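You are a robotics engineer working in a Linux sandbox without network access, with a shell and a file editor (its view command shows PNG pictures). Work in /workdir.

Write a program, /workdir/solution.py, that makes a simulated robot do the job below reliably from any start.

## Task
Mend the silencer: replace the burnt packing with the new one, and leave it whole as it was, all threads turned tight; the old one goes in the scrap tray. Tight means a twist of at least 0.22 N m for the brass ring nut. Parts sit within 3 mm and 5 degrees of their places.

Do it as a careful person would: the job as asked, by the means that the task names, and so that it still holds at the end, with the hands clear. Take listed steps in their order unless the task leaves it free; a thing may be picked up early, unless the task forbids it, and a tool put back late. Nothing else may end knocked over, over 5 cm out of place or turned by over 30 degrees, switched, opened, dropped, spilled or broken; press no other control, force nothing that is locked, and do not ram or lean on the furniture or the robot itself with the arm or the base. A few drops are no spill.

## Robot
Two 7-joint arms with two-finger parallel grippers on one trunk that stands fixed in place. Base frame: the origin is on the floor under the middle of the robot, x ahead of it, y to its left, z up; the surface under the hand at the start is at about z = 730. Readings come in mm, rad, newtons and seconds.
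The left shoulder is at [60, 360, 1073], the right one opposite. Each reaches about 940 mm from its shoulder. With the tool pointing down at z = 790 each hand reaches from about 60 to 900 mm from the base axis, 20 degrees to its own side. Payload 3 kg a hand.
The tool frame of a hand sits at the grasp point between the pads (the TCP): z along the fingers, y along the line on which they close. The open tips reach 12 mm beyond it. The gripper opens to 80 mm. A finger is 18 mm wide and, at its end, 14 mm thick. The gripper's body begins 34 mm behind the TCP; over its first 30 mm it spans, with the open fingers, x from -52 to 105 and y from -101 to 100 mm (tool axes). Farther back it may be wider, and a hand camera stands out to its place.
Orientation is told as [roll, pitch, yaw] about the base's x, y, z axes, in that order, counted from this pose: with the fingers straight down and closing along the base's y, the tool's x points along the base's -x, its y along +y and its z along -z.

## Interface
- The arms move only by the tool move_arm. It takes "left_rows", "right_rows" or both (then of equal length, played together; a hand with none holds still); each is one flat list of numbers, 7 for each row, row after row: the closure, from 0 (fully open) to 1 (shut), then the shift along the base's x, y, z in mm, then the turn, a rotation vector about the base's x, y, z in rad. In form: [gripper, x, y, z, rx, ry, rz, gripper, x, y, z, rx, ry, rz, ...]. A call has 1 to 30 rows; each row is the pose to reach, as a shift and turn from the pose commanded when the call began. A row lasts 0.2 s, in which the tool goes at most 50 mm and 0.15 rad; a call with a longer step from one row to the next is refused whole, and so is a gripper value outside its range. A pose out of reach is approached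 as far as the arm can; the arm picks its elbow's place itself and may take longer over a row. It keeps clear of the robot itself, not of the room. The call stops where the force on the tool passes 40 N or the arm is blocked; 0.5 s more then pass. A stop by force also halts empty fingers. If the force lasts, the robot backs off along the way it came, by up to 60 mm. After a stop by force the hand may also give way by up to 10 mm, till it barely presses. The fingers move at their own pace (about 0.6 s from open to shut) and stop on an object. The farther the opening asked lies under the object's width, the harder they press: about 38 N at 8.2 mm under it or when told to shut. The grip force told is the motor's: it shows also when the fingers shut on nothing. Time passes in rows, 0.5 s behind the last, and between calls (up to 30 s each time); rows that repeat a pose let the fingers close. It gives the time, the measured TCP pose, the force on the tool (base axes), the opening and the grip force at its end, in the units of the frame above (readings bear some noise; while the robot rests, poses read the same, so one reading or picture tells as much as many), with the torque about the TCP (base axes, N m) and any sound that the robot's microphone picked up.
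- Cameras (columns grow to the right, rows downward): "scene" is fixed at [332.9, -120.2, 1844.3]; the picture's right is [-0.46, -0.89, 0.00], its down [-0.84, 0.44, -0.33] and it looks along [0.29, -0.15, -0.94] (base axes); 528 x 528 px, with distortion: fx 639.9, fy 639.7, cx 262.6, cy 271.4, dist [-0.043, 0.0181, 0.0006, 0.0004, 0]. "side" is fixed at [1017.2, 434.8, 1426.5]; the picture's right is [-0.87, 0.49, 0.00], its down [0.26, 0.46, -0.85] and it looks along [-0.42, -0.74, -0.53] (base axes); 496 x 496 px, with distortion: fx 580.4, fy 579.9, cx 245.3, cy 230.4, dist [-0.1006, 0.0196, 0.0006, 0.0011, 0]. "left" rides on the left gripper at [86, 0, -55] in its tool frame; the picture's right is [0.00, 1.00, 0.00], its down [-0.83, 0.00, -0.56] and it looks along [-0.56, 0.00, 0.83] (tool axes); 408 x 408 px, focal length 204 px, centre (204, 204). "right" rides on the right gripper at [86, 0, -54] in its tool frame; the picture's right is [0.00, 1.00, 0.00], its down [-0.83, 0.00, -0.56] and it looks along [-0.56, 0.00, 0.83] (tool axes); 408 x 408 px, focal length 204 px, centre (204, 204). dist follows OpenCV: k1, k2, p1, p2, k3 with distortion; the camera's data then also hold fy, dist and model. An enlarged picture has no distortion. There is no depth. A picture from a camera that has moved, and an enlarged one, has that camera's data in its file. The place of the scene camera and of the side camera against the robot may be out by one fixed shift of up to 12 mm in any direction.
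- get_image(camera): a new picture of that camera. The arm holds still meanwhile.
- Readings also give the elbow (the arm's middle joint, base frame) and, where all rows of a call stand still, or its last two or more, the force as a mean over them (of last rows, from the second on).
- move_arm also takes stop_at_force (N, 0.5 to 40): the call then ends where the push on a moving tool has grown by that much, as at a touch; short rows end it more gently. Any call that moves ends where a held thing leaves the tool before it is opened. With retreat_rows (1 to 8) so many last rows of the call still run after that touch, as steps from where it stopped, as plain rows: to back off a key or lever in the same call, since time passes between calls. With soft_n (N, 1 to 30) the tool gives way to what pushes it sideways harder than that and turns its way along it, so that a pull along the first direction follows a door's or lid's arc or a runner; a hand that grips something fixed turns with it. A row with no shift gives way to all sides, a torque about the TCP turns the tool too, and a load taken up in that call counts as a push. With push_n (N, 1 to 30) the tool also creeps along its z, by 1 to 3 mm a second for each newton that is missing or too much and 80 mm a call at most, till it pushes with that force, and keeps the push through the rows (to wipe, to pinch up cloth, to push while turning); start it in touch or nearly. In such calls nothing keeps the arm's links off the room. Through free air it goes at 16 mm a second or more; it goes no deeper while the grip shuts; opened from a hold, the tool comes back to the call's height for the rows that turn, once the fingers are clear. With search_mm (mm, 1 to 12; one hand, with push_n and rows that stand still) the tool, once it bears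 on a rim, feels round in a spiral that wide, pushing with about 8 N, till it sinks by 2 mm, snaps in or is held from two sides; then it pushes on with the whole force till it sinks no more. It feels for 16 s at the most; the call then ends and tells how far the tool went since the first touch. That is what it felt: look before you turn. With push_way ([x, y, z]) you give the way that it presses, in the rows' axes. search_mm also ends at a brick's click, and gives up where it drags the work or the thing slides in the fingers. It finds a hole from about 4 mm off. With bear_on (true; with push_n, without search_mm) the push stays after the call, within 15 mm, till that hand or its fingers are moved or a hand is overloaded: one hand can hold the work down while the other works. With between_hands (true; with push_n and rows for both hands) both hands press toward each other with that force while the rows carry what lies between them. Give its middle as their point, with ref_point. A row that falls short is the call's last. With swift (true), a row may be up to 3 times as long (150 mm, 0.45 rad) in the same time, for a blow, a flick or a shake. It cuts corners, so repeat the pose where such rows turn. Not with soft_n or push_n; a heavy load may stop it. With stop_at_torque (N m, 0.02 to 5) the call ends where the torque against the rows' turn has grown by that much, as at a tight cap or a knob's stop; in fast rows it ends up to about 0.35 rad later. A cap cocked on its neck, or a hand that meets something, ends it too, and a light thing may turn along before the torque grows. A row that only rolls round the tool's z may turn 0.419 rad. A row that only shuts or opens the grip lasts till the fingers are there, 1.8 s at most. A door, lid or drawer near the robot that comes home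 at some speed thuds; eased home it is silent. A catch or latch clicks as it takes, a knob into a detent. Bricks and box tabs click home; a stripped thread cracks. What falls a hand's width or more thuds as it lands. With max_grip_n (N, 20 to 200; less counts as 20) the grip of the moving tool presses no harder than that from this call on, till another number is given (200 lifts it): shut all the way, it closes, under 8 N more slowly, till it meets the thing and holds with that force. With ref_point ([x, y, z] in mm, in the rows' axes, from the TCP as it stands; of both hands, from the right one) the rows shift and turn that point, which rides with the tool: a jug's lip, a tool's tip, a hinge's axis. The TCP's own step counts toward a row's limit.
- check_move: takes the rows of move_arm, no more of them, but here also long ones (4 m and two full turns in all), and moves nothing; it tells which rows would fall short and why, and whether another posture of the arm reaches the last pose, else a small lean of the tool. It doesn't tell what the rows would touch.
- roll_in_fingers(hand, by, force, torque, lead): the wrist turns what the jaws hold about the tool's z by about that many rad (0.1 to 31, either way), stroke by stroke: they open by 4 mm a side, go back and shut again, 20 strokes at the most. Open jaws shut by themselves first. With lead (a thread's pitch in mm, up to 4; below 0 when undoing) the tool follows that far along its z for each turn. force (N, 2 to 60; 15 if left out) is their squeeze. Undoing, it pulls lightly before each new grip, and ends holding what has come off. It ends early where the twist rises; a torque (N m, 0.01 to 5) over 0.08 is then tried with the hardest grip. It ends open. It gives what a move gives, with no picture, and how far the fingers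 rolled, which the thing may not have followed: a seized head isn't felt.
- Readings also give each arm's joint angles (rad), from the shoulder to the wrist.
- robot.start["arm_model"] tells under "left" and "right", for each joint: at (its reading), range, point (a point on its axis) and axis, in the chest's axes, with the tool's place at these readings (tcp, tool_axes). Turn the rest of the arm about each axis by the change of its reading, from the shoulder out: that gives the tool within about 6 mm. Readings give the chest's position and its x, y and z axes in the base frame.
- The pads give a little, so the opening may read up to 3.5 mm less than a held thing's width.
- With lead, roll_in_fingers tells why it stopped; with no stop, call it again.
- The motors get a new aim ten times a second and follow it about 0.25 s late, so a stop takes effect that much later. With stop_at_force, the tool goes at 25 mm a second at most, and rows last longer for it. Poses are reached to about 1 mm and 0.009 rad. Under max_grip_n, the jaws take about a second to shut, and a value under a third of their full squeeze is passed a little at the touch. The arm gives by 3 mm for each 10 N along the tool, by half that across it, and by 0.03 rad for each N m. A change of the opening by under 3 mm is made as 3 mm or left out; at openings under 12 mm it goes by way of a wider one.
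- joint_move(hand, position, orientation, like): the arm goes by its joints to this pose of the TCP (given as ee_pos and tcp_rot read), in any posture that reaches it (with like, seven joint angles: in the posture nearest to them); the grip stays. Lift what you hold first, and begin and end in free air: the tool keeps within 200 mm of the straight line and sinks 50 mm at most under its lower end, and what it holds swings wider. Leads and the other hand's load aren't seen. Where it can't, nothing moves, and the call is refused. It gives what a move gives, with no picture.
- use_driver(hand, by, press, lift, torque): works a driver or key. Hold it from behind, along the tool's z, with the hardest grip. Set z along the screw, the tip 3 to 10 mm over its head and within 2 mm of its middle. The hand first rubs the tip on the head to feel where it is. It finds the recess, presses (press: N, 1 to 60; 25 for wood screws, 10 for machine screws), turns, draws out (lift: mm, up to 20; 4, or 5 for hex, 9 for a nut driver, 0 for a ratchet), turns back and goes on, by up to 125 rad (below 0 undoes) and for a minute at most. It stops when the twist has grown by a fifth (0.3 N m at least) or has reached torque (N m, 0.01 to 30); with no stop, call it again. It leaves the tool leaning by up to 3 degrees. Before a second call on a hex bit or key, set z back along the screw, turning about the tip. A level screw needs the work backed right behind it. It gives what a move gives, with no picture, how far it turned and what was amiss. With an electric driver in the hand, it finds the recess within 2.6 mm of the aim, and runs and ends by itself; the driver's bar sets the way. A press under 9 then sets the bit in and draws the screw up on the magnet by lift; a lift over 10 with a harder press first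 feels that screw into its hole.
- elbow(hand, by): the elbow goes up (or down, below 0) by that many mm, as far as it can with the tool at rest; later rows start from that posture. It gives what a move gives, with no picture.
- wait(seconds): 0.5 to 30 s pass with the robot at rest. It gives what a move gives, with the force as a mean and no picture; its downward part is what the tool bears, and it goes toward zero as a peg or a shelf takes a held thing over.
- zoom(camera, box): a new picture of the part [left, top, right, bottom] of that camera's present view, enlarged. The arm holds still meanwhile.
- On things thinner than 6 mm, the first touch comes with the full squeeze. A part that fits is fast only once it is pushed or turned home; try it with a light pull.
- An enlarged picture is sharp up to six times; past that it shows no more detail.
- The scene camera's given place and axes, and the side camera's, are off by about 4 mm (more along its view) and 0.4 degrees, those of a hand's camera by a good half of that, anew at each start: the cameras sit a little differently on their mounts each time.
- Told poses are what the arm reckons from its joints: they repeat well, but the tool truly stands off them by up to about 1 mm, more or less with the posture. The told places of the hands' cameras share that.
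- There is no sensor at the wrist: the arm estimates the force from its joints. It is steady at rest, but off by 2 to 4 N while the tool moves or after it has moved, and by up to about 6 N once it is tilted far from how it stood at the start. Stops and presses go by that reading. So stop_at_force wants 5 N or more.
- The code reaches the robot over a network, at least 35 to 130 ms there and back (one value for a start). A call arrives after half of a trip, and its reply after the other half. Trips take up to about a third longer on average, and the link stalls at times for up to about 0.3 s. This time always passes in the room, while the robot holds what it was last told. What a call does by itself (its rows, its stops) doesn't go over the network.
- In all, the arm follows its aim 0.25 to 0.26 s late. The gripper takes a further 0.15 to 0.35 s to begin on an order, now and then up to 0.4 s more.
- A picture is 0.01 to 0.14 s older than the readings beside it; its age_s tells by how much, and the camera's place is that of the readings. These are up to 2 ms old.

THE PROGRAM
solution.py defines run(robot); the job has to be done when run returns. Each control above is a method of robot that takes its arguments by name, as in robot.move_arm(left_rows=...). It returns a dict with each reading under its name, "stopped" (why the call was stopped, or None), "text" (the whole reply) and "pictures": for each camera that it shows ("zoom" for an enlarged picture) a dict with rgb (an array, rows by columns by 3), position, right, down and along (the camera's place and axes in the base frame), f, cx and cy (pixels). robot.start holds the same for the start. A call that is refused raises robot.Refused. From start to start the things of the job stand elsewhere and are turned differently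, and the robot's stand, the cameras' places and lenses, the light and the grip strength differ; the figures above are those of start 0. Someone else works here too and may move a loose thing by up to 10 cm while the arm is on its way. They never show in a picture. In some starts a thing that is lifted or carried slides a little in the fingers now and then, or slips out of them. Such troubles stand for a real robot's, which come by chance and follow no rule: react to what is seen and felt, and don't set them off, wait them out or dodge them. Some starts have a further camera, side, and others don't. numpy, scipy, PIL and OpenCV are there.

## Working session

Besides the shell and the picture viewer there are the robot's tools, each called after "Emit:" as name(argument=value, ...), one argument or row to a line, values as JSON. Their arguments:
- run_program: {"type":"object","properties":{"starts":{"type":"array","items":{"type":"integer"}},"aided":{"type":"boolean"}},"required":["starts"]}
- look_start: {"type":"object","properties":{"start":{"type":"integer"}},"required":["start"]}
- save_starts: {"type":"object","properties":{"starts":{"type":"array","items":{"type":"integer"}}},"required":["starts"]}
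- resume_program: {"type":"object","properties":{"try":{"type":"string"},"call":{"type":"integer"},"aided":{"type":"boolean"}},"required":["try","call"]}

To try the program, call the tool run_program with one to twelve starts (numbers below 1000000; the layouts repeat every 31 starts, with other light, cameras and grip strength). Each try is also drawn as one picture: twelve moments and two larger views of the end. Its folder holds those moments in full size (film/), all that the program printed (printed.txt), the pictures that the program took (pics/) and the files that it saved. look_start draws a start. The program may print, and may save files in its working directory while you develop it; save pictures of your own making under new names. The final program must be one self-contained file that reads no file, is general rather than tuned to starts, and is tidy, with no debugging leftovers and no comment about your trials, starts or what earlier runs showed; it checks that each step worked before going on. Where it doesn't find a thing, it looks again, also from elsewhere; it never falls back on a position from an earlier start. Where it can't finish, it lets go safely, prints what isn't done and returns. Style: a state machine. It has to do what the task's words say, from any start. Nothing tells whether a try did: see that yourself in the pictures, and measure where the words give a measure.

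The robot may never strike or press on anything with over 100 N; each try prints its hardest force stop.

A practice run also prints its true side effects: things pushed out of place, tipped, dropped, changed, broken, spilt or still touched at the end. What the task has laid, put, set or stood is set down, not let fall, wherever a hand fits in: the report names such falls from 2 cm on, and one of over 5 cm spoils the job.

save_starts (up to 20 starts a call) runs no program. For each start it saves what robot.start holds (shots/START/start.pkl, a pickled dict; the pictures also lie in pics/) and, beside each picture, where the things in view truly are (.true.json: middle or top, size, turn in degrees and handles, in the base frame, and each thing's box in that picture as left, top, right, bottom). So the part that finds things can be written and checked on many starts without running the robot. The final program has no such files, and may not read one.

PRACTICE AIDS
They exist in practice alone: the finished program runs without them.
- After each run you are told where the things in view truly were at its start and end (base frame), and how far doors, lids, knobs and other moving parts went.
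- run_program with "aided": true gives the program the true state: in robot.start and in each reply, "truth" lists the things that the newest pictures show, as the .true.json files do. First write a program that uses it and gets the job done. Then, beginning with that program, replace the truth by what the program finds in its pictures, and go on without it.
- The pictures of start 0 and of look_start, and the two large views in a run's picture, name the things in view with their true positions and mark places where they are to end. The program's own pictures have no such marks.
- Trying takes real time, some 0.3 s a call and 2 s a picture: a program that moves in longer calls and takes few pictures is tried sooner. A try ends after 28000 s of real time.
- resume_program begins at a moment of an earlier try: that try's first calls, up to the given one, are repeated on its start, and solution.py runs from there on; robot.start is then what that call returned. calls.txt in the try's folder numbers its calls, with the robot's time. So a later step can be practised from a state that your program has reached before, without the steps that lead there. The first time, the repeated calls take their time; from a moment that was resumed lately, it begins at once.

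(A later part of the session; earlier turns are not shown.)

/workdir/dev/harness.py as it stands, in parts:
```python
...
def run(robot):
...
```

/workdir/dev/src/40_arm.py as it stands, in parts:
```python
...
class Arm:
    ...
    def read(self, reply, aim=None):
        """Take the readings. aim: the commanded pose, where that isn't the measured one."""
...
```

```bash
cd /workdir; cat dev/src/50_grips.py dev/src/55_scout.py
```

```text
# ---------------------------------------------------------------------------------------------
# Choosing grips and ways
# ---------------------------------------------------------------------------------------------

GRIP_FORCE = 40.0
MOST_DROP = 14.0  # how far a part may have left to go when it is let go


def slab(corners, ys, spacing=4.0):
    """Points of the tool frame: a line through corners (x, z), repeated at each y."""
    corners = np.array(corners, float)
    line = np.vstack([np.linspace(a, b, math.ceil(np.linalg.norm(b - a) / spacing) + 1)
                      for a, b in zip(corners, corners[1:])])
    return np.array([(x, y, z) for x, z in line for y in ys])


HAND = np.vstack([
    slab([(-32, -100), (-32, -62), (-22, -34), (22, -34), (32, -62), (32, -100)], np.linspace(-104, 104, 15)),
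    slab([(-52, -85), (-52, -40), (-24, -40)], (-20, 0, 20)),
    slab([(30, -92), (66, -72), (88, -45), (106, -62), (106, -88)], (-16, 0, 16)),
    slab([(-65, -270), (-65, -100), (65, -100), (65, -270)], np.linspace(-90, 90, 7), 25)])
FOREARM = slab([(200, 55), (0, 55), (-40, 40), (-55, 0), (200, 0), (-55, 0), (-40, -40), (0, -55), (200, -55)],
               np.linspace(-125, 125, 9), 30)


def opening_for(part, snug=False):
    return min(FULL_OPENING, 2 * part.radius + (9 if snug else 22))


def hand_points(opening, shut_to=None):
    """Points on the hand, with the fingers anywhere between two openings."""
    inner = (opening if shut_to is None else shut_to + 3) / 2
    ys = np.linspace(inner, opening / 2 + 15, 3)
    return np.vstack([HAND, slab([(-9.5, -34), (-9.5, 12), (9.5, 12), (9.5, -34)], np.append(ys, -ys), 6),
                      slab([(-12, -34), (-12, -12), (12, -12), (12, -34)],
                           (opening / 2 + 30, -opening / 2 - 30), 8)])


def part_points(part, pose):
    disc = np.vstack([r * heading(np.arange(16) * math.pi / 8) for r in (part.radius, part.radius / 2, 0)])
    points = np.vstack([disc + h * UP for h in np.linspace(-0.5, 0.5, 5) * part.length])
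    return points @ turn_between(UP, pose.axis).T + pose.centre


def lift_needed(heights, tcps, tools, points):
    """How far each tool pose has to rise for its points to be above the heights."""
    lifts = np.zeros(len(tcps))
    for i in range(0, len(tcps), 400):
        placed = points @ tools[i:i + 400].transpose(0, 2, 1) + tcps[i:i + 400, None]
        lifts[i:i + 400] = np.max(lookup(heights, placed) - placed[..., 2], 1)
    return lifts


def route(arm, heights, tcp, tool, points, clearance):
    """A way to a pose, or to a point over it, that keeps the points and the forearm above the
    heights and climbs no higher than it must."""
    tcps, tools, wrists, forearms = arm.sweep(tcp, tool)
    z = tcps[:, 2] + np.maximum(lift_needed(heights, tcps, tools, points) + clearance,
                                lift_needed(heights, wrists, forearms, FOREARM))
    z[[0, -1]] = np.maximum(z[[0, -1]], tcps[[0, -1], 2])
    stride = flat_distance(tcps[0], tcps[1]) + 100 * np.linalg.norm(rotvec_of(tools[1] @ tools[0].T))
    index = np.arange(len(z))
    z = np.max(z - 3 * stride * np.maximum(np.abs(index[:, None] - index) - 1, 0), 1)
    z = np.minimum(np.maximum.accumulate(z), np.maximum.accumulate(z[::-1])[::-1])
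    return [(at_height(p, height), axes) for p, height, axes in zip(tcps, z, tools)]


@dataclass
class Grips:
    """Poses of the tool in a part's own frame, and how much less than ideal each is."""
    tcps: np.ndarray
    tools: np.ndarray
    costs: np.ndarray


def grips_on(part):
    """Grips across a part's wall, from either end, at many slants and depths."""
    slants = (0, 0.2, 0.35, 0.5, 0.7, 0.95, 1.2, math.pi / 2)
    depths = (*range(-7, 11), 12, 14, 16, 18, 22, 30, 45)
    grips = []
    for end, slant in itertools.product((1, -1), sorted({*slants, *np.negative(slants)})):
        tool = tool_at(0, slant + math.pi * (end < 0))
        hand = HAND @ tool.T
        hand = hand[np.hypot(hand[:, 0], hand[:, 1]) < part.radius + 2.5]
        pad = min(FINGER_TIP / max(math.cos(slant), 0.01), 9 / max(abs(math.sin(slant)), 0.01))
        low, high = sorted(end * np.array(part.wall))
        for depth in depths:
            height = part.length / 2 - depth
            touching = min(high, height + pad) - max(low, height - pad)
            if touching >= 4 and np.all(end * hand[:, 2] > depth + 2):
                room_to_slide = high - (height - pad)
                cost = 2 * max(20 - room_to_slide, 0) + 0.1 * abs(depth - 12) + 12 * abs(slant)
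                grips.append((end * height * UP, tool, cost))
    return Grips(*map(np.array, zip(*grips)))


def grip_as_held(held):
    """The one grip that goes with a part's pose in the tool frame."""
    tool = turn_between(held.axis, UP)
    tool = turn(math.atan2(tool[0, 1], tool[1, 1]) * UP) @ tool
    return Grips(np.array([-tool @ held.centre]), tool[None], np.zeros(1))


@dataclass
class Posture:
    """A way for the hand to stand on a part that has this pose."""
    cost: float
    grip: int
    pose: Pose
    tcp: np.ndarray
    tool: np.ndarray
    floor: float  # the TCP's least height
    rise: float  # from how far above the hand comes down
    above: tuple  # (joints, TCP, tool axes) up there


class Postures:
    """For each grip (rows), the ways in which the hand fits on a part that has one of some poses.

    places: (pose, cost) pairs. With drop, the hand may stop that far above a pose. With snug, the
    fingers open less and may come closer to other things.
    """

    def __init__(self, arm, bench, part, grips, places, drop=0.0, snug=False):
        self.arm, self.poses, rises = arm, [], []
        self.heights = bench.heights(15, part)
        points = hand_points(opening_for(part, snug), 2 * part.radius)
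        columns, maps = [], {}
        for pose, cost in places:
            on_tube = bench.on_tube(pose)
            if on_tube not in maps:
                maps[on_tube] = [bench.heights(margin, part, 2.0 if on_tube else None)
                                 for margin in ((2, 6) if snug else (5, 15))]
            first = arm.bearing(pose.centre) if pose.lean < 0.3 else math.atan2(*pose.axis[1::-1])
            spins = turn_between(UP, pose.axis) @ turn(np.outer(first + np.arange(24) * math.pi / 12, UP))
            tools = spins @ grips.tools[:, None]
            tcps = pose.centre + np.einsum("sij,gj->gsi", spins, grips.tcps)
            costs = cost + 40 * np.abs(tools[..., 2, 1])
            costs[(tools[..., 2, 2] > 0.1) | (np.abs(tools[..., 2, 1]) > 0.33)] = np.inf
            open_ = np.isfinite(costs)
            tight, roomy = (lift_needed(heights, tcps[open_], tools[open_], points) + 0.9
                            for heights in maps[on_tube])
            floors = tcps[..., 2].copy()
            floors[open_] += tight
            tight = np.maximum(tight, 0)
            costs[open_] += np.where(tight > drop, np.inf,
                                     tight * (1 if on_tube else 20) + 25 * (roomy > tight + 0.5))
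            tcps[open_] += tight[:, None] * UP
            columns.append((tcps, tools, floors, costs))
            off_tube = bench.level + TUBE_TOP + 20 + part.length / 2 - pose.centre[2]
            self.poses += [pose] * len(spins)
            rises += [max(50.0, off_tube * on_tube)] * len(spins)
        self.rises = np.array(rises)
        self.tcps, self.tools, self.floors, self.costs = (np.concatenate(c, 1) for c in zip(*columns))

    def rehearsed(self, grips, start=None):
        """The Postures that the whole arm can take, the best first. grips: rows to try, for all
        columns or for each."""
        entries = np.broadcast_arrays(grips, np.arange(len(self.poses)))
        grips, columns = (a[np.isfinite(self.costs[tuple(entries)])] for a in entries)
        if not len(grips):
            return []
        tcps, tools, rises = self.tcps[grips, columns], self.tools[grips, columns], self.rises[columns]
        moves = self.arm.rehearse(tcps, tools, rises, start)
        lifts = lift_needed(self.heights, moves.wrists[-1], moves.forearms[-1], FOREARM)
        costs = self.costs[grips, columns] + moves.strain + 0.5 * np.maximum(lifts + 25, 0)
        return [Posture(costs[i], grips[i], self.poses[columns[i]], tcps[i], tools[i],
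                        self.floors[grips[i], columns[i]], rises[i],
                        tuple(a[-DESCENT, i] for a in (moves.joints, moves.tcps, moves.tools)))
                for i in np.argsort(costs) if moves.strain[i] < TOO_MUCH and lifts[i] < 0]


def ways_to_take(grips, source, target):
    """Postures of the source from which the arm can go on to one of the target, the best first."""
    least = grips.costs + target.costs.min(1)
    costs = source.costs + least[:, None]
    kinds = np.unique(grips.tools, axis=0, return_inverse=True)[1].ravel()
    best_depths = [np.where((kinds == kind)[:, None], costs, np.inf).argmin(0) for kind in np.unique(kinds)]
    takes = source.rehearsed(np.unique(best_depths, axis=0))
    found = []
    for take in sorted(takes, key=lambda take: take.cost + least[take.grip])[:80]:
        if take.cost + least[take.grip] >= min((cost for cost, _ in found), default=math.inf):
            break
        found += [(grips.costs[take.grip] + take.cost + put.cost, take)
                  for put in target.rehearsed(take.grip, take.above)[:1]]
    return [take for _, take in sorted(found, key=lambda pair: pair[0])]


def drag_for(arm, bench, part):
    """(TCP, tool axes, shift) for drawing a part into the open under the shut finger tips; None
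    if that can't be done."""
    pose = bench.poses[part]
    top = pose.centre + UP / max(math.cos(pose.lean) / (part.length / 2), math.sin(pose.lean) / part.radius)
    slants = np.repeat([-0.75, -0.5, -0.25, 0, 0.25, 0.5, 0.75], 24)
    tools = np.array([tool_at(spin * math.pi / 12, slant) for spin, slant in enumerate(slants)])
    tips = np.column_stack([9 * np.sign(slants), 0 * slants, np.full(len(slants), FINGER_TIP)])
    tcps = top - np.einsum("nij,nj->ni", tools, tips)
    tight, roomy = bench.heights(0, part), bench.heights(8, part)
    for shift in bench.ways_out(part):
        costs = 30 * np.abs(slants)
        for share in (0, 1):
            moves = arm.rehearse(tcps + share * shift, tools, 50.0)
            costs += moves.strain / 2
            costs += TOO_MUCH * (lift_needed(roomy, moves.wrists[-1], moves.forearms[-1], FOREARM) > 0)
        for share in np.linspace(0, 1, 5):
            way = tcps + share * shift
            costs += 10 * (lift_needed(roomy, way, tools, HAND) > 0)
            costs += TOO_MUCH * (lift_needed(tight, way, tools, hand_points(0)) > 3)
        for best in np.argsort(costs)[:3]:
            if costs[best] < TOO_MUCH / 2 and arm.reaches(tcps[best], tools[best], 50):
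                return tcps[best], tools[best], shift
    return None


# ---------------------------------------------------------------------------------------------
# Finding and measuring the parts
# ---------------------------------------------------------------------------------------------

CLEARANCE = 20.0
OVERVIEW = 350.0  # the hand's height over the bench for a wide look
# The share of an outline that has to lie on edges: for a part that is expected, for one that is
# sought, and for one view of it to be enough.
GOOD_SUPPORT, SURE_SUPPORT, PLAIN_SUPPORT = 0.5, 0.68, 0.8


class Scout:
    """Takes the working hand about the bench and looks, with its camera and the room's."""

    def __init__(self, arm, bench, room_cameras):
        self.arm, self.bench, self.room_cameras = arm, bench, room_cameras

    def travel(self, tcp, tool):
        """Move the empty hand, high enough to pass over a part wherever one may stand, and feel
        the way down at the end."""
        arm = self.arm
        heights = np.maximum(self.bench.heights(CLEARANCE), self.bench.level + SLEEVE.length)
        arm.move(route(arm, heights, tcp, tool, hand_points(arm.opening), CLEARANCE))
        if arm.aim[0][2] > tcp[2] + 1 and not arm.lower(tcp[2], 2 * SLOW):
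            raise Setback("the hand met something on its way down")

    def hover(self, place, height, back=0.0, spin=0.0):
        """Hold the hand over a place, or that far back from it, as nearly as can be done. What
        lies beyond the bench may be a wall."""
        way = unit((place - self.arm.resting_place) * (1, 1, 0))
        asides = np.arange(0, 400, 10)
        tcps = at_height(place, self.bench.level + height) - np.outer(back + asides, way)
        tools = np.tile(tool_at(math.atan2(way[1], way[0]) + spin), (len(tcps), 1, 1))
        lifts = lift_needed(self.bench.heights(CLEARANCE), tcps, tools, hand_points(FULL_OPENING))
        lifts = np.maximum(lifts + CLEARANCE, 0)
        tcps[:, 2] += lifts
        cramp = np.maximum(150 - lookup(self.bench.from_beyond, tcps), 0)
        best = np.argmin(self.arm.rehearse(tcps, tools).strain + 0.6 * (asides + lifts) + 3 * cramp)
        self.travel(tcps[best], tools[best])

    def tour(self, near):
        """Wide views of the bench from one place after another, beginning near a point."""
        self.hover(near, OVERVIEW, 100)
        yield self.arm.camera.look()
        self.travel(self.arm.resting_place, FINGERS_DOWN)
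        for camera in self.room_cameras:
            yield camera.look()
        places = self.bench.places(150, self.bench.foot, 500)
        for place in sorted(places[lookup(self.bench.inland, places) > 60],
                            key=lambda p: flat_distance(p, near)):
            self.hover(place, OVERVIEW - 80, 40)
            yield self.arm.camera.look()

    def measure(self, part, pose, shift=3.0, tilt=0.03, axes=np.eye(3), resting=True):
        """Fit a part that should be about at a pose to an enlarged view; None if it isn't there."""
        view = self.arm.camera.look_at(part, pose, 4 + 2.5 * np.max(shift))
        posts = self.bench.posts(part)
        sights = [(view, part, 0.0, posts)]
        found = fit(sights, pose, spread(shift, tilt, axes))
        if resting and not part.ends_alike:
            turned = fit(sights, Pose(pose.centre, -pose.axis), spread(shift, tilt, axes))
            found = turned if turned.support > found.support + 0.08 else found
        if resting and found.pose.lean < 0.08:
            found = fit(sights, Pose(found.pose.centre, np.sign(found.pose.axis[2]) * UP), spread(1.0))
        elif not resting and found.pose.axis @ pose.axis > math.cos(0.05):
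            unturned = fit(sights, Pose(found.pose.centre, pose.axis), spread(1.0))
            found = unturned if unturned.support > found.support - 0.05 else found
        tint = view.tint_share(part, found.pose.centre[None], found.pose.axis[None], posts)[0]
        return found if found.support > (GOOD_SUPPORT if tint > 0.3 or not resting else 0.7) else None

    def examine(self, part, guess):
        """Go close to where a part seems to be; its pose, or None if it isn't there."""
        height = guess.centre[2] - self.bench.level + half_height(part, guess.axis) + 70
        self.hover(guess.centre, height)
        view = self.arm.camera.look()
        best = Fit(None, SURE_SUPPORT, 0, None)
        for pose in (pose for leaning in (False, True)
                     for pose in self.bench.likely_poses(view, part, guess.centre, leaning)[:3]):
            found = self.measure(part, pose, 4.0, 0.04 if pose.lean < 0.1 else 0.12)
            if found and found.count > 90 and found.support > best.support:
                best = found
            if best.support > PLAIN_SUPPORT:
                break
        if best.pose is None or best.support > PLAIN_SUPPORT and best.pose.lean == 0:
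            return best.pose
        for spin in (1.2, -1.2):  # a chance likeness doesn't hold up from other sides
            self.hover(best.pose.centre, height, spin=spin)
            if self.measure(part, best.pose, 1.5) is None:
                return None
        return best.pose

    def find(self, part, last_seen):
        """The pose of a part that may be anywhere on the bench; None if it isn't found."""
        foot = self.bench.foot
        if last_seen is not None and flat_distance(last_seen, foot) < 60:
            pose = self.examine(part, Pose(foot + TUBE_TOP * UP))
            if pose is not None:
                return pose
        examined = []
        for view in self.tour(foot if last_seen is None else last_seen):
            sights = [(view, part, 0.0, self.bench.posts(part))]
            guesses = [(fit(sights, guess, spread(3.0, 0.05)).support, guess)
                       for guess in self.bench.likely_poses(view, part)]
            for support, guess in sorted(guesses, key=lambda pair: -pair[0])[:4]:
                if support > 0.35 and all(flat_distance(guess.centre, p) > 15 for p in examined):
                    examined.append(guess.centre)
                    pose = self.examine(part, guess)
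                    if pose is not None:
                        return pose
        return None
```

```bash
cd /workdir; cat dev/src/60_job.py
```

```text
# ---------------------------------------------------------------------------------------------
# The job
# ---------------------------------------------------------------------------------------------

TIGHT = 0.38  # N m; 0.22 is the least that will do
NUT_GRIP = 194.0  # the TCP's height at which the finger tips just clear the cap
MOST_SETBACKS = 30
MOST_TRIES = 12  # at moving any one part


class Job:
    """A state machine: each state is a method that does one step and returns the next state.

    survey -> calibrate -> map_bench -> decide, and from there until all is done
      search                                            a part's place isn't known
      reach -> grasp -> lift -> carry -> align -> set_down -> release     a part has to move
      unscrew -> lift -> ...                            the nut has to come off
      tighten, inspect -> finish
    A Setback in any state leads to recover, and too many of them to give_up.
    """

    def __init__(self, robot):
        self.robot = robot
        self.arms = [Arm(robot, "left"), Arm(robot, "right")]
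        self.room_cameras = [Camera(robot, name) for name in ("scene", "side")
                             if name in robot.start["pictures"]]
        self.bench = Bench()
        self.arm = self.scout = None
        self.views = []
        self.part = self.goal = None  # what is being moved, and to the tube, tray or bench
        self.posture = None  # in which the hand takes the part, or sets it down
        self.held = None  # the part's pose in the tool frame
        self.cramped = None  # a part for which room is being made
        self.last_seen = {}
        self.tries = collections.Counter()
        self.setbacks = 0
        self.tight = False

    def run(self):
        state = self.survey
        while state is not None:
            try:
                state = state()
            except (Setback, self.robot.Refused) as trouble:
                print(f"{state.__name__}: {trouble}")
                self.setbacks += 1
                if state == self.give_up:
                    break
                state = self.recover if self.setbacks < MOST_SETBACKS else self.give_up

    # Getting to know the bench

    def survey(self):
        """Find the silencer, and choose the arm on its side."""
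        for arm in sorted(self.arms, key=lambda a: a.tcp[1] / a.shoulder[1]):  # the inner hand first
            arm.glide(arm.resting_place, FINGERS_DOWN)
        self.views = [camera.look() for camera in self.room_cameras]
        for view in itertools.chain(list(self.views), *(arm.glances() for arm in self.arms)):
            for foot in self.bench.likely_feet(view):
                self.arm, other = self.arms if foot[1] > 0 else self.arms[::-1]
                other.glide(other.resting_place, FINGERS_DOWN)
                if self.confirm_silencer(foot):
                    return self.calibrate
        print("The silencer wasn't found.")
        return self.give_up

    def silencer_in(self, views, foot):
        """The sights for fitting the whole silencer."""
        self.bench.set_foot(foot)
        return [(view, part, SEAT[part], self.bench.posts(part))
                for view in views for part in (NUT, CAP)]

    def confirm_silencer(self, guess):
        bearing = self.arm.bearing(guess)
        reach = min(flat_distance(guess, self.arm.shoulder) - 120, 620)
        self.arm.glide(at_height(self.arm.shoulder, guess[2] + OVERVIEW) + reach * heading(bearing),
                       tool_at(bearing))
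        view = self.arm.camera.look()
        near = self.arm.camera.look_at(CAP, Pose(guess + SEAT[NUT] * UP), 35)
        nuts = self.bench.places(2, guess, 45) + SEAT[NUT] * UP
        for nut in likely_poses(near, NUT, nuts, np.tile(UP, (len(nuts), 1))):
            foot = nut.centre - SEAT[NUT] * UP
            found = fit(self.silencer_in([near], foot), Pose(foot), spread(4.0))
            if found.support > SURE_SUPPORT:
                self.bench.set_foot(found.pose.centre)
                self.views.append(view)
                return True
        self.bench.level = BENCH_LEVEL
        return False

    def calibrate(self):
        """Measure the tube's place and the hand camera's mount: its height by a touch, the rest
        from views all round it."""
        arm, foot = self.arm, self.bench.foot
        bearing = arm.bearing(foot)
        views = []
        for spin, height, back in ((1.9, 75, 0), (-1.9, 45, 0), (-0.7, 110, 50), (0, 40, 0)):
            tcp = foot + (TUBE_TOP + height) * UP - back * heading(bearing)
            arm.glide(tcp, tool_at(bearing + spin))
            views.append(arm.camera.look_at(CAP, Pose(foot + (SEAT[CAP] + 8) * UP), 14))
        mount_doubt = (2, 2, 2, 0.005, 0.005, 0.005)
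        found = fit(self.silencer_in(views, foot), Pose(foot), spread(3.0, mount=mount_doubt))

        top = found.pose.centre + (TUBE_TOP + FINGER_TIP) * UP
        arm.set_jaws(0)
        arm.settle(top + 14 * UP, tool_at(bearing))
        touched = arm.slide(top[2] - 15, 6.0, SLOW / 2)
        foot = at_height(top, arm.tcp[2] - TUBE_TOP - FINGER_TIP)
        arm.rise(40)
        arm.set_jaws(FULL_OPENING)

        found = fit(self.silencer_in(views, foot), Pose(foot), spread((2, 2, 0), mount=mount_doubt), found.mount)
        if not touched or found.support < GOOD_SUPPORT:
            raise Setback("the silencer isn't quite where it seemed to be")
        self.bench.set_foot(found.pose.centre)
        arm.camera.mount = found.mount
        self.views[-1].set_mount(found.mount)
        return self.map_bench

    def map_bench(self):
        """Correct the room's cameras by the silencer's place, chart the bench, find the tray."""
        bench = self.bench
        for camera, view in zip(self.room_cameras, self.views):
            for foot in bench.likely_feet(view):
                if flat_distance(foot, bench.foot) < 30:
                    camera.mount = camera.mount + np.append(bench.foot - foot, np.zeros(3))
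                    view.set_mount(camera.mount)
                    break
        bench.chart(self.views)
        scout = Scout(self.arm, bench, self.room_cameras)
        if not any(bench.find_tray(view) for view in itertools.chain(self.views, scout.tour(bench.foot))):
            print("The scrap tray wasn't found.")
            return self.give_up
        bench.chart([])
        self.scout = scout
        return self.decide

    # Choosing what to do

    def decide(self):
        bench, stack = self.bench, self.bench.stack
        lost = [part for part in (OLD, *MENDED) if part not in bench.poses]
        strays = [part for part in MENDED if bench.over_tray(part)]
        if lost:
            self.part = lost[0]
            return self.search
        if self.cramped is not None:
            part, self.cramped = self.cramped, None
            return self.fetch(part, BENCH)
        if stack != MENDED[:len(stack)]:
            return self.fetch(stack[-1], TRAY if stack[-1] is OLD else BENCH)
        if stack and not bench.seated(stack[-1]):
            return self.fetch(stack[-1], TUBE)
        if strays:
            return self.fetch(strays[0], BENCH)
        if not bench.in_tray(OLD):
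            return self.fetch(OLD, TRAY)
        if stack != MENDED:
            return self.fetch(MENDED[len(stack)], TUBE)
        return self.inspect if self.tight else self.tighten

    def fetch(self, part, goal):
        """The state in which moving a part to a goal begins."""
        self.part, self.goal = part, goal
        self.tries[part] += 1
        if self.tries[part] > MOST_TRIES:
            return self.give_up
        if part is NUT and part in self.bench.stack and self.bench.poses[part].axis[2] > 0.99:
            return self.unscrew
        return self.reach

    def search(self):
        pose = self.scout.find(self.part, self.last_seen.get(self.part))
        if pose is None:
            print(f"The {self.part.name} wasn't found.")
            return self.give_up
        self.bench.note(self.part, pose)
        self.bench.chart([self.arm.camera.look()])
        return self.decide

    def plan(self, grips, source=None):
        """The posture for taking the part or, if it is held, for setting it down, such that it
        gets to its goal or else onto the bench; None if there is none."""
        for goal in dict.fromkeys((self.goal, BENCH, LYING)):
            places = self.bench.goal_poses(self.part, goal, self.arm.shoulder)
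            if not places:
                continue
            target = Postures(self.arm, self.bench, self.part, grips, places, MOST_DROP)
            for posture in (ways_to_take(grips, source, target) if source else target.rehearsed(0))[:8]:
                if self.arm.reaches(posture.tcp, posture.tool, posture.rise):
                    self.goal = goal
                    return posture
        return None

    # Moving a part

    def reach(self):
        """Bring the open hand over the part, and look whether it is still as it was."""
        arm, bench, part = self.arm, self.bench, self.part
        pose = bench.poses[part]
        grips = grips_on(part)
        for snug in (False, True):
            posture = self.plan(grips, Postures(arm, bench, part, grips, [(pose, 0)], snug=snug))
            if posture is not None:
                break
        else:
            return self.make_room
        top = pose.centre[2] + half_height(part, pose.axis)
        arm.set_jaws(opening_for(part, snug))
        self.scout.travel(at_height(posture.tcp, max(posture.tcp[2], top) + 45), posture.tool)
        self.last_seen[part] = pose.centre
        if not (part in bench.stack and bench.seated(part)):
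            found = self.scout.measure(part, pose)
            bench.note(part, found and found.pose)
            if found is None or pose.differs(found.pose, 4.0, 0.06):
                return self.decide
        posture.tcp = posture.tcp + bench.poses[part].centre - pose.centre
        self.posture = posture
        return self.grasp

    def make_room(self):
        """Draw a part that the fingers can't get round into the open, or else move its neighbour."""
        arm, bench, part = self.arm, self.bench, self.part
        drag = None if part in bench.stack else drag_for(arm, bench, part)
        if drag is None:
            gaps = {other: flat_distance(pose.centre, bench.poses[part].centre)
                    for other, pose in bench.poses.items() if other is not part and other not in bench.stack}
            if not gaps or min(gaps.values()) > 150:
                print(f"The hand can't get at the {part.name}.")
                return self.give_up
            self.cramped = part
            return self.fetch(min(gaps, key=gaps.get), BENCH)
        tcp, tool, shift = drag
        arm.set_jaws(0)
        self.scout.travel(tcp + 20 * UP, tool)
        self.last_seen[part] = bench.poses[part].centre + shift
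        bench.note(part, None)
        if arm.slide(tcp[2] - 8, 6.0, SLOW / 2):
            arm.rub(shift)
        arm.rise(50)
        arm.set_jaws(FULL_OPENING)
        return self.decide

    def grasp(self):
        arm, part = self.arm, self.part
        arm.settle(at_height(self.posture.tcp, arm.tcp[2]), self.posture.tool)
        if not arm.lower(max(self.posture.tcp[2], self.posture.floor)):
            raise Setback(f"the hand met something on its way down to the {part.name}")
        arm.set_jaws(0)
        if not arm.holds(part):
            raise Setback(f"the fingers didn't close on the {part.name}")
        self.take(self.bench.poses[part])
        self.held = Pose(self.held.centre * (1, 0, 1), unit(self.held.axis * (1, 0, 1)))
        return self.lift

    def take(self, pose):
        """Note that the part, which is at this pose, is now in the hand."""
        self.held = pose.moved(self.arm.tool.T, -self.arm.tool.T @ self.arm.tcp)
        self.bench.note(self.part, None)

    def held_pose(self):
        return self.held.moved(self.arm.tool, self.arm.tcp)

    def check_hold(self):
        if not self.arm.holds(self.part):
            raise Setback(f"the {self.part.name} slipped out of the fingers")

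    def look_at_held(self):
        """Measure how the part sits in the fingers."""
        arm = self.arm
        self.check_hold()
        for doubt in (1.0, 2.5):
            found = self.scout.measure(self.part, self.held_pose(), (3 * doubt, 0.7, 3 * doubt),
                                       (0.01, 0.05 * doubt, 0.01), arm.tool, resting=False)
            if found is not None:
                return self.take(found.pose)
        arm.wait(0.5)
        raise Setback(f"the {self.part.name} doesn't show in the fingers")

    def laden_points(self):
        return np.vstack([hand_points(self.arm.opening), part_points(self.part, self.held)])

    def carrying_heights(self):
        return np.maximum(self.bench.heights(12), self.bench.level + TRAY_RIM)

    def above(self, tcp, tool):
        """The TCP over this one at which hand and part are clear of all below."""
        lift = lift_needed(self.carrying_heights(), tcp[None], tool[None], self.laden_points())[0]
        return tcp + max(lift + CLEARANCE, 0) * UP

    def lift(self):
        """Draw the part straight up, off the tube or the bench."""
        arm = self.arm
        stuck = arm.slide(self.above(*arm.aim)[2], 25.0, 2 * SLOW)
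        self.check_hold()
        if stuck:
            raise Setback(f"the {self.part.name} is stuck")
        self.look_at_held()
        return self.carry

    def carry(self):
        arm = self.arm
        self.posture = self.plan(grip_as_held(self.held))
        if self.posture is None:
            raise Setback(f"there is no way to set the {self.part.name} down as it is held")
        tcp, tool = self.posture.tcp, self.posture.tool
        arm.move(route(arm, self.carrying_heights(), self.above(tcp, tool), tool,
                       self.laden_points(), CLEARANCE), STEADY)
        return self.align

    def align(self):
        """Bring the part itself, however it has slid in the fingers, right over its place."""
        arm, bench, planned, target = self.arm, self.bench, self.held, self.posture.pose
        self.look_at_held()
        if self.held.differs(planned, 2.0, 0.04):
            return self.lift
        if self.goal == TRAY:
            centre, bottom = self.held_pose().centre, -self.part.length / 2
            post = *centre[:2], self.part.radius + 2, centre[2] + bottom, centre[2] - bottom
            bench.find_tray(arm.camera.look(), [post] + bench.posts(None))
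            if bench.tray.depth_of(target.centre) < self.part.radius + 12:
                return self.carry
        pose = self.held_pose()
        tool = turn_between(pose.axis, target.axis) @ arm.tool
        arm.settle(at_height(target.centre, pose.centre[2]) - tool @ self.held.centre, tool)
        return self.set_down

    def set_down(self):
        """Lower the part until it rests, or until the hand nears the tube's end."""
        arm, floor = self.arm, self.posture.floor
        home = arm.tcp[2] + self.posture.pose.centre[2] - self.held_pose().centre[2]
        for force in (7.0, 10.0, 14.0):
            arm.slide(max(home - 3, floor), force)
            self.check_hold()
            if arm.tcp[2] < max(home, floor) + 3.5:
                return self.release
            if self.goal == TUBE and force > 7:
                arm.feel_down()
        raise Setback(f"the {self.part.name} doesn't go down to its place")

    def release(self):
        """Let go, draw the hand up, and look how the part has come to rest."""
        arm, part, target = self.arm, self.part, self.posture.pose
        arm.set_jaws(opening_for(part))
        self.held = None
        self.last_seen[part] = target.centre
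        self.tight = False
        arm.rise(50)
        found = self.scout.measure(part, target)
        if found and part is NUT and self.goal == TUBE and found.pose.lean < 0.07:
            # Upside down, the nut doesn't stop at the start of the thread.
            above = found.pose.centre[2] - self.bench.seat(NUT).centre[2]
            found.pose.axis = UP if above > THREAD_LENGTH / 2 else -UP
        self.bench.note(part, found and found.pose)
        return self.straighten

    def straighten(self):
        """A slanted hand swings the elbow aside, and it doesn't come back up by itself."""
        if self.arm.elbow_aside() > 35:
            self.scout.hover(self.arm.tcp, OVERVIEW - 80)
            self.arm.raise_elbow()
        return self.decide

    # The nut

    def turn_nut(self, way, height, squeeze, **options):
        """Set the open fingers about the nut and give it two turns, on (1) or off (-1)."""
        arm = self.arm
        tcp = self.bench.foot + height * UP
        tool = arm.wound_up(tcp, way)
        if flat_distance(arm.tcp, tcp) > 3 or arm.tcp[2] > tcp[2] + 12:
            self.scout.travel(tcp + 35 * UP, tool)
            arm.set_jaws(opening_for(NUT))
            if not arm.lower(tcp[2] + 3):
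                raise Setback("the hand met something on its way down to the nut")
        else:
            arm.glide(tcp + 4 * UP, tool)
        arm.settle(tcp, tool)
        return arm.twist(way * 4 * math.pi, squeeze, **options)

    def unscrew(self):
        arm = self.arm
        self.tight = False
        for higher, squeeze in ((0, 30), (2.5, 30), (5, 30), (0, 45), (2.5, 60), (5, 60)):
            self.turn_nut(-1, NUT_GRIP + higher, squeeze)
            if arm.holds(NUT):
                self.take(Pose(arm.tcp - (NUT_GRIP - SEAT[NUT]) * UP))
                return self.lift
        raise Setback("the nut doesn't come off")

    def tighten(self):
        """Run the nut down until the twist has twice in a row risen to TIGHT."""
        stops = 0
        for _ in range(6):
            stopped = self.turn_nut(1, NUT_GRIP + 3.5, 30, torque=TIGHT)
            stops = stops + 1 if "rose to the torque" in stopped else 0
            if stops == 2:
                break
        self.arm.set_jaws(FULL_OPENING)
        self.arm.rise(45)
        seat = self.bench.seat(NUT)
        found = self.scout.measure(NUT, seat)
        self.bench.note(NUT, found and found.pose)
        self.tight = stops == 2 and found is not None and not seat.differs(found.pose, 2.5, 0.08)
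        return self.decide if self.tight or found is None else self.fetch(NUT, BENCH)

    # The end

    def inspect(self):
        """Look once more that the burnt packing is in the tray."""
        bench = self.bench
        pose = bench.poses[OLD]
        self.scout.hover(pose.centre, OVERVIEW - 100)
        found = self.scout.measure(OLD, pose)
        bench.note(OLD, found and found.pose)
        bench.find_tray(self.arm.camera.look(), bench.posts(None))
        return self.finish if bench.in_tray(OLD) else self.decide

    def finish(self):
        self.scout.travel(self.arm.resting_place, FINGERS_DOWN)
        print("The silencer is mended, its nut is tight, and the burnt packing is in the tray.")

    def recover(self):
        """After a setback: go on with the part if it is still held, else draw back and think anew."""
        arm = self.arm
        if self.scout is None:
            if arm is not None:
                arm.move([(at_height(arm.tcp, max(arm.tcp[2], BENCH_LEVEL + OVERVIEW)), arm.tool)], STEADY)
                arm.set_jaws(FULL_OPENING)
            return self.survey
        arm.wait(1.5)
        if self.held is not None:
            if arm.holds(self.part):
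                self.tries[self.part] += 1
                if self.tries[self.part] % 4 == 0:
                    self.goal = BENCH
                return self.lift if self.tries[self.part] <= MOST_TRIES else self.give_up
            self.last_seen[self.part] = self.held_pose().centre
            self.held = None
        if arm.closure > 0.99 and arm.opening > 10:
            arm.set_jaws(min(arm.opening + 10, FULL_OPENING))
        arm.rise(50)
        arm.set_jaws(FULL_OPENING)
        return self.straighten

    def give_up(self):
        """Say what isn't done, set down what is held, and draw the hand back."""
        arm, bench = self.arm, self.bench
        mended = self.scout is not None and bench.stack == MENDED
        for done, step in ((NEW in bench.stack, "the new packing isn't in the silencer"),
                           (mended, "the silencer isn't put together with the new packing"),
                           (self.tight, "the ring nut hasn't been turned tight"),
                           (self.scout and bench.in_tray(OLD), "the burnt packing isn't in the tray")):
            if not done:
                print(f"Not done: {step}.")
        if self.scout is None:
            return None
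        if self.held is not None and arm.holds(self.part):
            arm.slide(bench.level, 10.0, 2 * SLOW)
        arm.set_jaws(FULL_OPENING)
        arm.rise(50)
        self.scout.travel(arm.resting_place, FINGERS_DOWN)
        return None


def run(robot):
    Job(robot).run()
```

```bash
cd /workdir; cat dev/harness.py dev/c_drop.py dev/c_flip.py dev/ed.py dev/lg.sh dev/common.py
```

```text
# ======================= dev harness =======================
import pickle, time as _time, traceback, json as _json
INJECT = {}
#CONFIG
_N={'brass ring nut':NUT,'blue end cap':CAP,'silencer sleeve':SLEEVE,'new packing':NEW,'burnt packing':OLD}
_LOG=open('log.txt','w'); _T={}; _S=dict(n=0,t=0,job=None,tray=None,pic=None,rel=None,state='',k=0,side='right'); _SHOTS=[]
def L(*a): print(_S['n'],'%.0fs'%_S['t'],*a,file=_LOG,flush=True)
def E(*a): L('!!',*a); print(_S['n'],*a)
def r1(v,k=1): return [round(float(x),k) for x in v]
class _Robot:
    def __init__(s,r): s.r=r; s.start=r.start; s.Refused=r.Refused; s.truth(r.start)
    def truth(s,rep):
        job=_S['job']
        for t in rep.get('truth') or []:
            if t['name']=='scrap tray':
                c=np.array(t.get('centre') or t['top'])[:2]
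                if _S['tray'] is not None and np.linalg.norm(c-_S['tray'])>20: E('TRAY MOVED',_S['tray'],c,_S['state'])
                _S['tray']=c
            if 'centre' not in t or t['name'] not in _N: continue
            key=_N.get(t['name'],t['name']); c=np.array(t['centre'],float); old=_T.get(key)
            inhand=job and job.part is key and (job.held is not None or _S['state'] in('unscrew','tighten','release','recover'))
            if old is not None and not inhand and np.linalg.norm(old['centre']-c)>4 and t['name']!='scrap tray': E('MOVED',t['name'],old['centre'],c,'tilt',t['tilt'],_S['state'],'tcp',job.arm and r1(job.arm.tcp,0))
            _T[key]=dict(t,centre=c,n=_S['n'])
            if job and job.part is key and job.held is not None and job.arm.side+'_ee_pos' in rep:
                a=job.arm; R=Rotation.from_euler('xyz',rep[a.side+'_tcp_rot']).as_matrix()@FINGERS_DOWN
                rel=R.T@(c-rep[a.side+'_ee_pos'])
                if _S['rel'] is not None and np.linalg.norm(rel-_S['rel'])>2.5: (L if _S['state']=='release' else E)('SLID',t['name'],r1(_S['rel'],0),r1(rel,0),'at',c,'tilt',t['tilt'],_S['state'])
                _S['rel']=rel
        if job and job.held is None: _S['rel']=None
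    def __getattr__(s,name):
        def call(**k):
            job=_S['job']
            if INJECT.get('call'): INJECT['call'](s,name,k)
            _S['n']+=1
            rep=(INJECT.get('around') or (lambda r,name,k:getattr(r,name)(**k)))(s.r,name,k); _S['t']=rep.get('t',_S['t'])
            h=k.get('hand') or ('left' if 'left_rows' in k else 'right' if 'right_rows' in k else _S['side']); 
            opts={a:b for a,b in k.items() if not a.endswith('rows')}
            if h+'_ee_pos' in rep:
                _S['side']=h
                ex=[l[:160] for l in rep['text'].split('\n') if any(w in l for w in('out of reach','heard','rolled','strokes','went','search','felt','sank'))]
                L('  ',name,len(k.get(h+'_rows',[]))//7,opts,rep[h+'_ee_pos'],rep[h+'_tcp_rot'],'F',rep[h+'_wrist_force'],'w',rep[h+'_width'],'q7',rep[h+'_joint angles'][6],'el',r1(rep[h+'_elbow'],0),(rep['stopped'] or '').replace('the force on the tool changed by as much as was asked','TOUCH')[:200],ex or '')
                if any('out of reach' in e or 'heard' in e for e in ex): E(_S['state'],[e[:90] for e in ex])
                if 'passed its limit' in (rep['stopped'] or '') or 'blocked' in (rep['stopped'] or ''): E(_S['state'],rep['stopped'][:110])
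            elif name=='check_move':
                if 'fall short' in rep['text']: L('  ',name,rep['text'][:140].replace('\n',' '))
            else: L('  ',name,opts)
            s.truth(rep); return rep
        return call
_fit=fit; _view_of=Camera.view_of
def _vo(s,picture):
    v=_view_of(s,picture); v.picture=picture; v.call=_S['n']; return v
Camera.view_of=_vo
def fit(sights,pose,doubt,mount=None):
    f=_fit(sights,pose,doubt,mount); view,shape,h,posts=sights[0]
    t=_T.get(shape); err=t and r1(f.pose.centre+h*f.pose.axis-t['centre'])
    L('     fit',shape.name,'sup %.2f n %d'%(f.support,f.count),r1(f.pose.centre),'lean %.1f'%math.degrees(math.acos(np.clip(f.pose.axis[2],-1,1))),'ERR',err,t and t['tilt'],
      'tint %.2f'%view.tint_share(shape,(f.pose.centre+h*f.pose.axis)[None],f.pose.axis[None],posts)[0],*(['mount',r1(f.mount,3)] if doubt[:,6:].any() else []))
    _SHOTS.append(dict(call=view.call,state=_S['state'],part=shape.name,guess=(pose.centre,pose.axis),doubt=doubt,found=(f.pose.centre,f.pose.axis),support=f.support,posts=posts,h=h,truth=t))
    return f
_VIEWS={}
_vo2=Camera.view_of
def _vo3(s,picture):
    v=_vo2(s,picture); _VIEWS[(_S['n'],s.name)]=v; v.mount=s.mount; return v
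Camera.view_of=_vo3
def _wrap(name):
    f=getattr(Job,name)
    def g(self):
        _S['state']=name
        if name=='make_room': E('make_room',self.part.name)
        L('==',name,self.part and self.part.name,self.goal)
        if INJECT.get('state'): INJECT['state'](self,name)
        try: return f(self)
        except Setback as e: L('!! setback',e); raise
    g.__name__=name; setattr(Job,name,g)
for _n in 'survey calibrate map_bench decide search reach make_room grasp lift carry align set_down release unscrew tighten inspect finish recover give_up'.split(): _wrap(_n)
def run(robot):
    job=Job(_Robot(robot)); _S['job']=job
    try: job.run()
    except Exception: print(traceback.format_exc()[-1500:])
    print('t',_S['t'],'calls',_S['n'],'cpu',round(_time.process_time()),'setbacks',job.setbacks)
    b=job.bench
    pickle.dump(dict(fits=_SHOTS,views={k:dict(pic=v.picture,hand=v.hand,mount=v.mount,tone=v.bench_tone) for k,v in _VIEWS.items()},
        bench=dict(foot=b.foot,tray=b.tray and (b.tray.centre,b.tray.along),green=b.green,known=b.known)),open('shots.pkl','wb'))

# practice drops: the fingers open for a moment while a part is carried
_R={}
def _around(r,name,k):
    job=_S['job']; key=[a for a in k if a.endswith('_rows')]
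    if 'rng' not in _R:
        _R['rng']=np.random.default_rng(int(abs(r.start['left_ee_pos'][0]*10+r.start['right_ee_pos'][1]*1000))); _R['n']=0
    rng=_R['rng']
    if name=='move_arm' and job and job.held is not None and _R['n']<MOST_INJECT and len(k[key[0]])>=7*8 and rng.random()<P_DROP.get(_S['state'],0)*P_PART.get(job.part,1):
        rows=np.array(k[key[0]]).reshape(-1,7); n=rng.integers(0,len(rows)-3); rows=rows[:n+4]
        rows[n:,0]=1-(2*job.part.radius+7)/80; _R['n']+=1
        r.move_arm(**{**k,key[0]:[float(x) for x in rows.ravel()]})
        rep=r.move_arm(**{key[0]:[1.0,0,0,0,0,0,0]}); rep['stopped']='INJECTED DROP'
        E('INJECT',job.part.name,_S['state'],'from',r1(rep[key[0][:-5]+'_ee_pos'],0))
        return rep
    return getattr(r,name)(**k)
INJECT['around']=_around
MOST_INJECT=4; P_DROP=dict(carry=0.4,lift=0.05,set_down=0.05); P_PART={}

# practice: the cap and the nut are first turned upside down on the tube, to be put right again
_F=dict(done=set(),now=None); _decide=Job.decide; _gp=Bench.goal_poses
def _d(self):
    b=self.bench; _F['now']=None
    if NEW in b.stack and b.stack[-1] in ONE_WAY and b.stack[-1] not in _F['done'] and len(b.poses)==5:
        p=b.stack[-1]; _F['done'].add(p); _F['now']=p; self.part,self.goal=p,TUBE; E('FLIP',p.name); return self.reach
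    return _decide(self)
def _g(self,part,goal,shoulder):
    r=_gp(self,part,goal,shoulder)
    return [(p,0) for p,c in r if p.axis[2]<0] if _F['now'] is part else r
_d.__name__='decide'; Job.decide=_d; Bench.goal_poses=_g
def sub(f,a,b,n=1):
    f='/workdir/dev/src/'+f; s=open(f).read(); assert s.count(a)>=1,(f,a); open(f,'w').write(s.replace(a,b,n))
def cut(f,a,b,new):
    f='/workdir/dev/src/'+f; s=open(f).read(); i=s.index(a); j=s.index(b,i) if b else len(s); open(f,'w').write(s[:i]+new+s[j:])
#!/bin/bash
# lg.sh run from to : compact log
awk -v a=$2 -v b=$3 '$1>=a && $1<=b' /workdir/runs/$1/log.txt | sed -e 's/move_arm//; s/, /,/g; s/ {} / /; s/  */ /g; s/.max_grip_n.: 40.0/G/; s/.stop_at_force.: /F/; s/; the commanded pose.*//; s/stopped in row/row/; s/ (right hand)//; s/ (left hand)//' | grep -v "zoom {\|get_image {" | cut -c1-${4:-190}
import glob,pickle,json,sys,os,time
SRC=sorted(glob.glob('/workdir/dev/src/*.py'))
def source(upto='99'): return ''.join(open(f).read() for f in SRC if os.path.basename(f)[:2]<=upto)
exec(compile(source(),'solution','exec'),globals())
def overlay(view,items,k=2):
    im=cv2.resize(bgr(view),None,fx=k,fy=k,interpolation=cv2.INTER_CUBIC)
    for shape,pose,posts in items:
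        P,px,n,sh=view.edges(shape,pose.centre[None],pose.axis[None],2.0,posts)
        for u in px[sh]: cv2.circle(im,(int(((u[0]+.5)*k-.5)*16),int(((u[1]+.5)*k-.5)*16)),16,(0,0,255),-1,cv2.LINE_AA,4)
    return im
def tiles(ims,cols,sz,out='/workdir/dev/t.png'):
    L=[]
    for im in ims:
        k=sz/max(im.shape[:2]); im=cv2.resize(im,None,fx=k,fy=k,interpolation=cv2.INTER_AREA)
        c=np.zeros((sz,sz,3),np.uint8); c[:im.shape[0],:im.shape[1]]=im[:sz,:sz]; L.append(c)
    while len(L)%cols: L.append(L[0]*0)
    cv2.imwrite(out,np.vstack([np.hstack(L[k:k+cols]) for k in range(0,len(L),cols)]))
def label(im,t,y=20,s=0.7):
    cv2.putText(im,t,(4,y),0,s,(0,0,0),4); cv2.putText(im,t,(4,y),0,s,(0,255,255),1); return im
NAMES={'brass ring nut':NUT,'blue end cap':CAP,'silencer sleeve':SLEEVE,'new packing':NEW,'burnt packing':OLD}
def loadpic(path):
    d=json.load(open(path[:-4]+'.json')); d['rgb']=cv2.imread(path)[:,:,::-1].copy(); return d
class Plot:
    C={'orange':(0,140,255),'b':(255,0,0),'gray':(130,130,130),'m':(255,0,255),'k':(0,0,0),'y':(0,200,200),'g':(0,160,0),'r':(0,0,255)}
    def __init__(s,xr,yr,n=800,g=0.2):
        s.xr,s.yr,s.n=xr,yr,n; s.im=np.full((n,n,3),255,np.uint8)
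        for x in np.arange(-4,4,g):
            u,v=s.px(x,x); cv2.line(s.im,(u,0),(u,n),(220,)*3); cv2.line(s.im,(0,v),(n,v),(220,)*3)
            cv2.putText(s.im,'%.1f'%x,(u,n-4),0,.4,(0,0,0)); cv2.putText(s.im,'%.1f'%x,(2,v),0,.4,(0,0,0))
    def px(s,x,y): return int((x-s.xr[0])/(s.xr[1]-s.xr[0])*s.n),int((s.yr[1]-y)/(s.yr[1]-s.yr[0])*s.n)
    def plot(s,X,Y,m='.',color='k',ms=1):
        for x,y in zip(X,Y): cv2.circle(s.im,s.px(x,y),0 if m==',' else 1 if m=='.' else 2,s.C[color],1)
def truths(s):
    out={}
    for f in glob.glob(f'/workdir/shots/{s}/pics/*.true.json'):
        d=json.load(open(f))
        for t in (d if isinstance(d,list) else d['things']):
            out[t['name']+('' if 'centre' in t else ' top')]=t
    return out
def start(s): return pickle.load(open(f'/workdir/shots/{s}/start.pkl','rb'))

def bgr(v):
    l,rg,bg=np.moveaxis(v.tones,-1,0); g=l-(rg+bg)/2.7
    return np.clip(np.exp(np.dstack([g+bg/.9,g,g+rg/.9]))-13.5,0,255).astype(np.uint8)
```

```bash
cd /workdir/dev; sed -i "s/set_down release unscrew/set_down release straighten unscrew/" harness.py; python3 -c "
import cProfile,pstats,sys
sys.argv=['t18.py','25','0']
cProfile.run(open('t18.py').read(),'/tmp/prof')
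pstats.Stats('/tmp/prof').sort_stats('cumtime').print_stats(25)
" 2>&1 | cut -c1-200
```

```text
start 25 [ 760. -255.  730.] [ 850. -122.  786.] [ 624. -153.  730.]
   ring nut c  0 z924 tilt0.00  dir 0.0 el-324 q567 [0.  1.1 0. ] -> c 18 z743 tilt0.00  dir 0.0 el-364 q567 [ 0.1  0.6 -0. ] bench up+1 aside 8 12.3s
   end cap  c  2 z910 tilt0.00  dir 0.0 el-324 q567 [0.  1.1 0. ] -> c 22 z751 tilt0.00  dir 0.0 el-337 q567 [ 0.   0.5 -0. ] bench up+1 aside 2 10.2s
   sleeve   c  4 z893 tilt0.00  dir 0.0 el-326 q567 [0.  1.3 0. ] -> c 26 z856 tilt0.00  dir 0.0 el-391 q567 [ 0.1  0.9 -0.1] bench up+1 aside 14 11.2s
   burnt pa c  7 z875 tilt0.95^ dir 1.2 el-369 q567 [1.1 1.  1.2] -> c  4 z834 tilt0.95^ dir 1.4 el-345 q567 [1.4 0.8 0.8] tray up+1 aside 22 10.8s
   new pack c  7 z835 tilt0.70  dir 0.0 el-190 q567 [0.5 0.2 0. ] -> c 18 z892 tilt0.70  dir-0.6 el-143 q567 [0.4 0.6 0.7] tube up+1 aside 162 4.6s
   sleeve   c  1 z852 tilt0.00  dir 0.0 el-391 q567 [ 0.1  0.9 -0.1] -> c  8 z893 tilt0.00  dir 0.0 el-326 q567 [-0.   1.3  0. ] tube up+1 aside 0 5.2s
   end cap  c  2 z743 tilt0.00  dir 0.0 el-337 q567 [ 0.   0.5 -0. ] -> c 10 z910 tilt0.00  dir 0.0 el-324 q567 [-0.   1.1  0. ] tube up+1 aside 0 3.9s
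   ring nut c  2 z743 tilt0.00  dir 0.0 el-364 q567 [ 0.1  0.6 -0. ] -> c  2 z930 tilt0.00  dir 0.0 el-324 q567 [-0.   1.1  0. ] tube up+1 aside 0 3.9s
start 0 [ 760. -255.  730.] [ 776. -177.  786.] [ 603. -135.  730.]
   ring nut c  0 z924 tilt0.00  dir 0.0 el-324 q567 [ 0.   1.1 -0. ] -> c 18 z743 tilt0.00  dir 0.0 el-364 q567 [ 0.1  0.6 -0. ] bench up+1 aside 8 11.5s
   end cap  c  2 z910 tilt0.00  dir 0.0 el-324 q567 [ 0.   1.1 -0. ] -> c 22 z751 tilt0.00  dir 0.0 el-338 q567 [ 0.   0.5 -0. ] bench up+1 aside 2 7.2s
   sleeve   c  4 z893 tilt0.00  dir 0.0 el-327 q567 [ 0.   1.3 -0. ] -> c 35 z856 tilt0.00  dir 0.0 el-398 q567 [ 0.1  0.9 -0.1] bench up+1 aside 15 11.0s
   burnt pa c  7 z875 tilt0.95^ dir 1.2 el-369 q567 [1.1 1.  1.2] -> c  4 z834 tilt0.95^ dir 1.7 el-345 q567 [1.1 1.  0.8] tray up+1 aside 22 10.0s
   new pack c  7 z834 tilt0.00  dir 0.0 el-295 q567 [-0.   1.  -0.5] -> c 16 z893 tilt0.00  dir 0.0 el-319 q567 [ 0.   1.3 -0. ] tube up+1 aside 7 5.5s
   sleeve   c  2 z852 tilt0.00  dir 0.0 el-389 q567 [ 0.2  0.9 -0.1] -> c  8 z893 tilt0.00  dir 0.0 el-319 q567 [ 0.   1.3 -0. ] tube up+1 aside 7 5.8s
   end cap  c  3 z743 tilt0.00  dir 0.0 el-327 q567 [ 0.1  0.5 -0.1] -> c 10 z910 tilt0.00  dir 0.0 el-316 q567 [ 0.1  1.1 -0. ] tube up+1 aside 8 4.2s
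   ring nut c  2 z743 tilt0.00  dir 0.0 el-353 q567 [ 0.1  0.6 -0.1] -> c  2 z930 tilt0.00  dir 0.0 el-316 q567 [ 0.   1.1 -0. ] tube up+1 aside 8 5.2s
Thu Dec 24 17:05:48 2026    /tmp/prof

         3272569 function calls (3256016 primitive calls) in 126.514 seconds

   Ordered by: cumulative time
   List reduced from 2433 to 25 due to restriction <25>

   ncalls  tottime  percall  cumtime  percall filename:lineno(function)
    408/1    0.012    0.000  126.527  126.527 {built-in method builtins.exec}
       16    0.004    0.000  122.396    7.650 <string>:27(move)
       48    0.194    0.004  113.221    2.359 solution:1211(__init__)
      447   42.731    0.096  100.660    0.225 solution:1132(lift_needed)
      504    0.111    0.000  100.559    0.200 solution:1228(<genexpr>)
       32    0.005    0.000   98.639    3.082 solution:1594(plan)
     4119   46.644    0.011   56.836    0.014 solution:504(lookup)
      160    0.719    0.004   13.608    0.085 solution:707(heights)
      978    6.627    0.007   12.190    0.012 solution:514(near_segment)
     9288    0.047    0.000    7.607    0.001 {method 'clip' of 'numpy.ndarray' objects}
      143    0.305    0.002    6.810    0.048 solution:894(rehearse)
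      111    0.041    0.000    6.368    0.057 solution:1243(rehearsed)
     6671    0.664    0.000    5.884    0.001 solution:841(follow)
       16    0.014    0.001    5.634    0.352 solution:1260(ways_to_take)
     1262    0.796    0.001    5.452    0.004 solution:53(flat_distance)
    29380    5.341    0.000    5.341    0.000 {method 'reduce' of 'numpy.ufunc' objects}
        2    0.002    0.001    3.288    1.644 <string>:6(setup)
     6735    1.853    0.000    3.201    0.000 solution:830(place)
    40484    2.806    0.000    2.806    0.000 {method 'astype' of 'numpy.ndarray' objects}
       32    0.002    0.000    1.759    0.055 solution:772(goal_poses)
        2    0.016    0.008    1.520    0.760 solution:660(find_tray)
```

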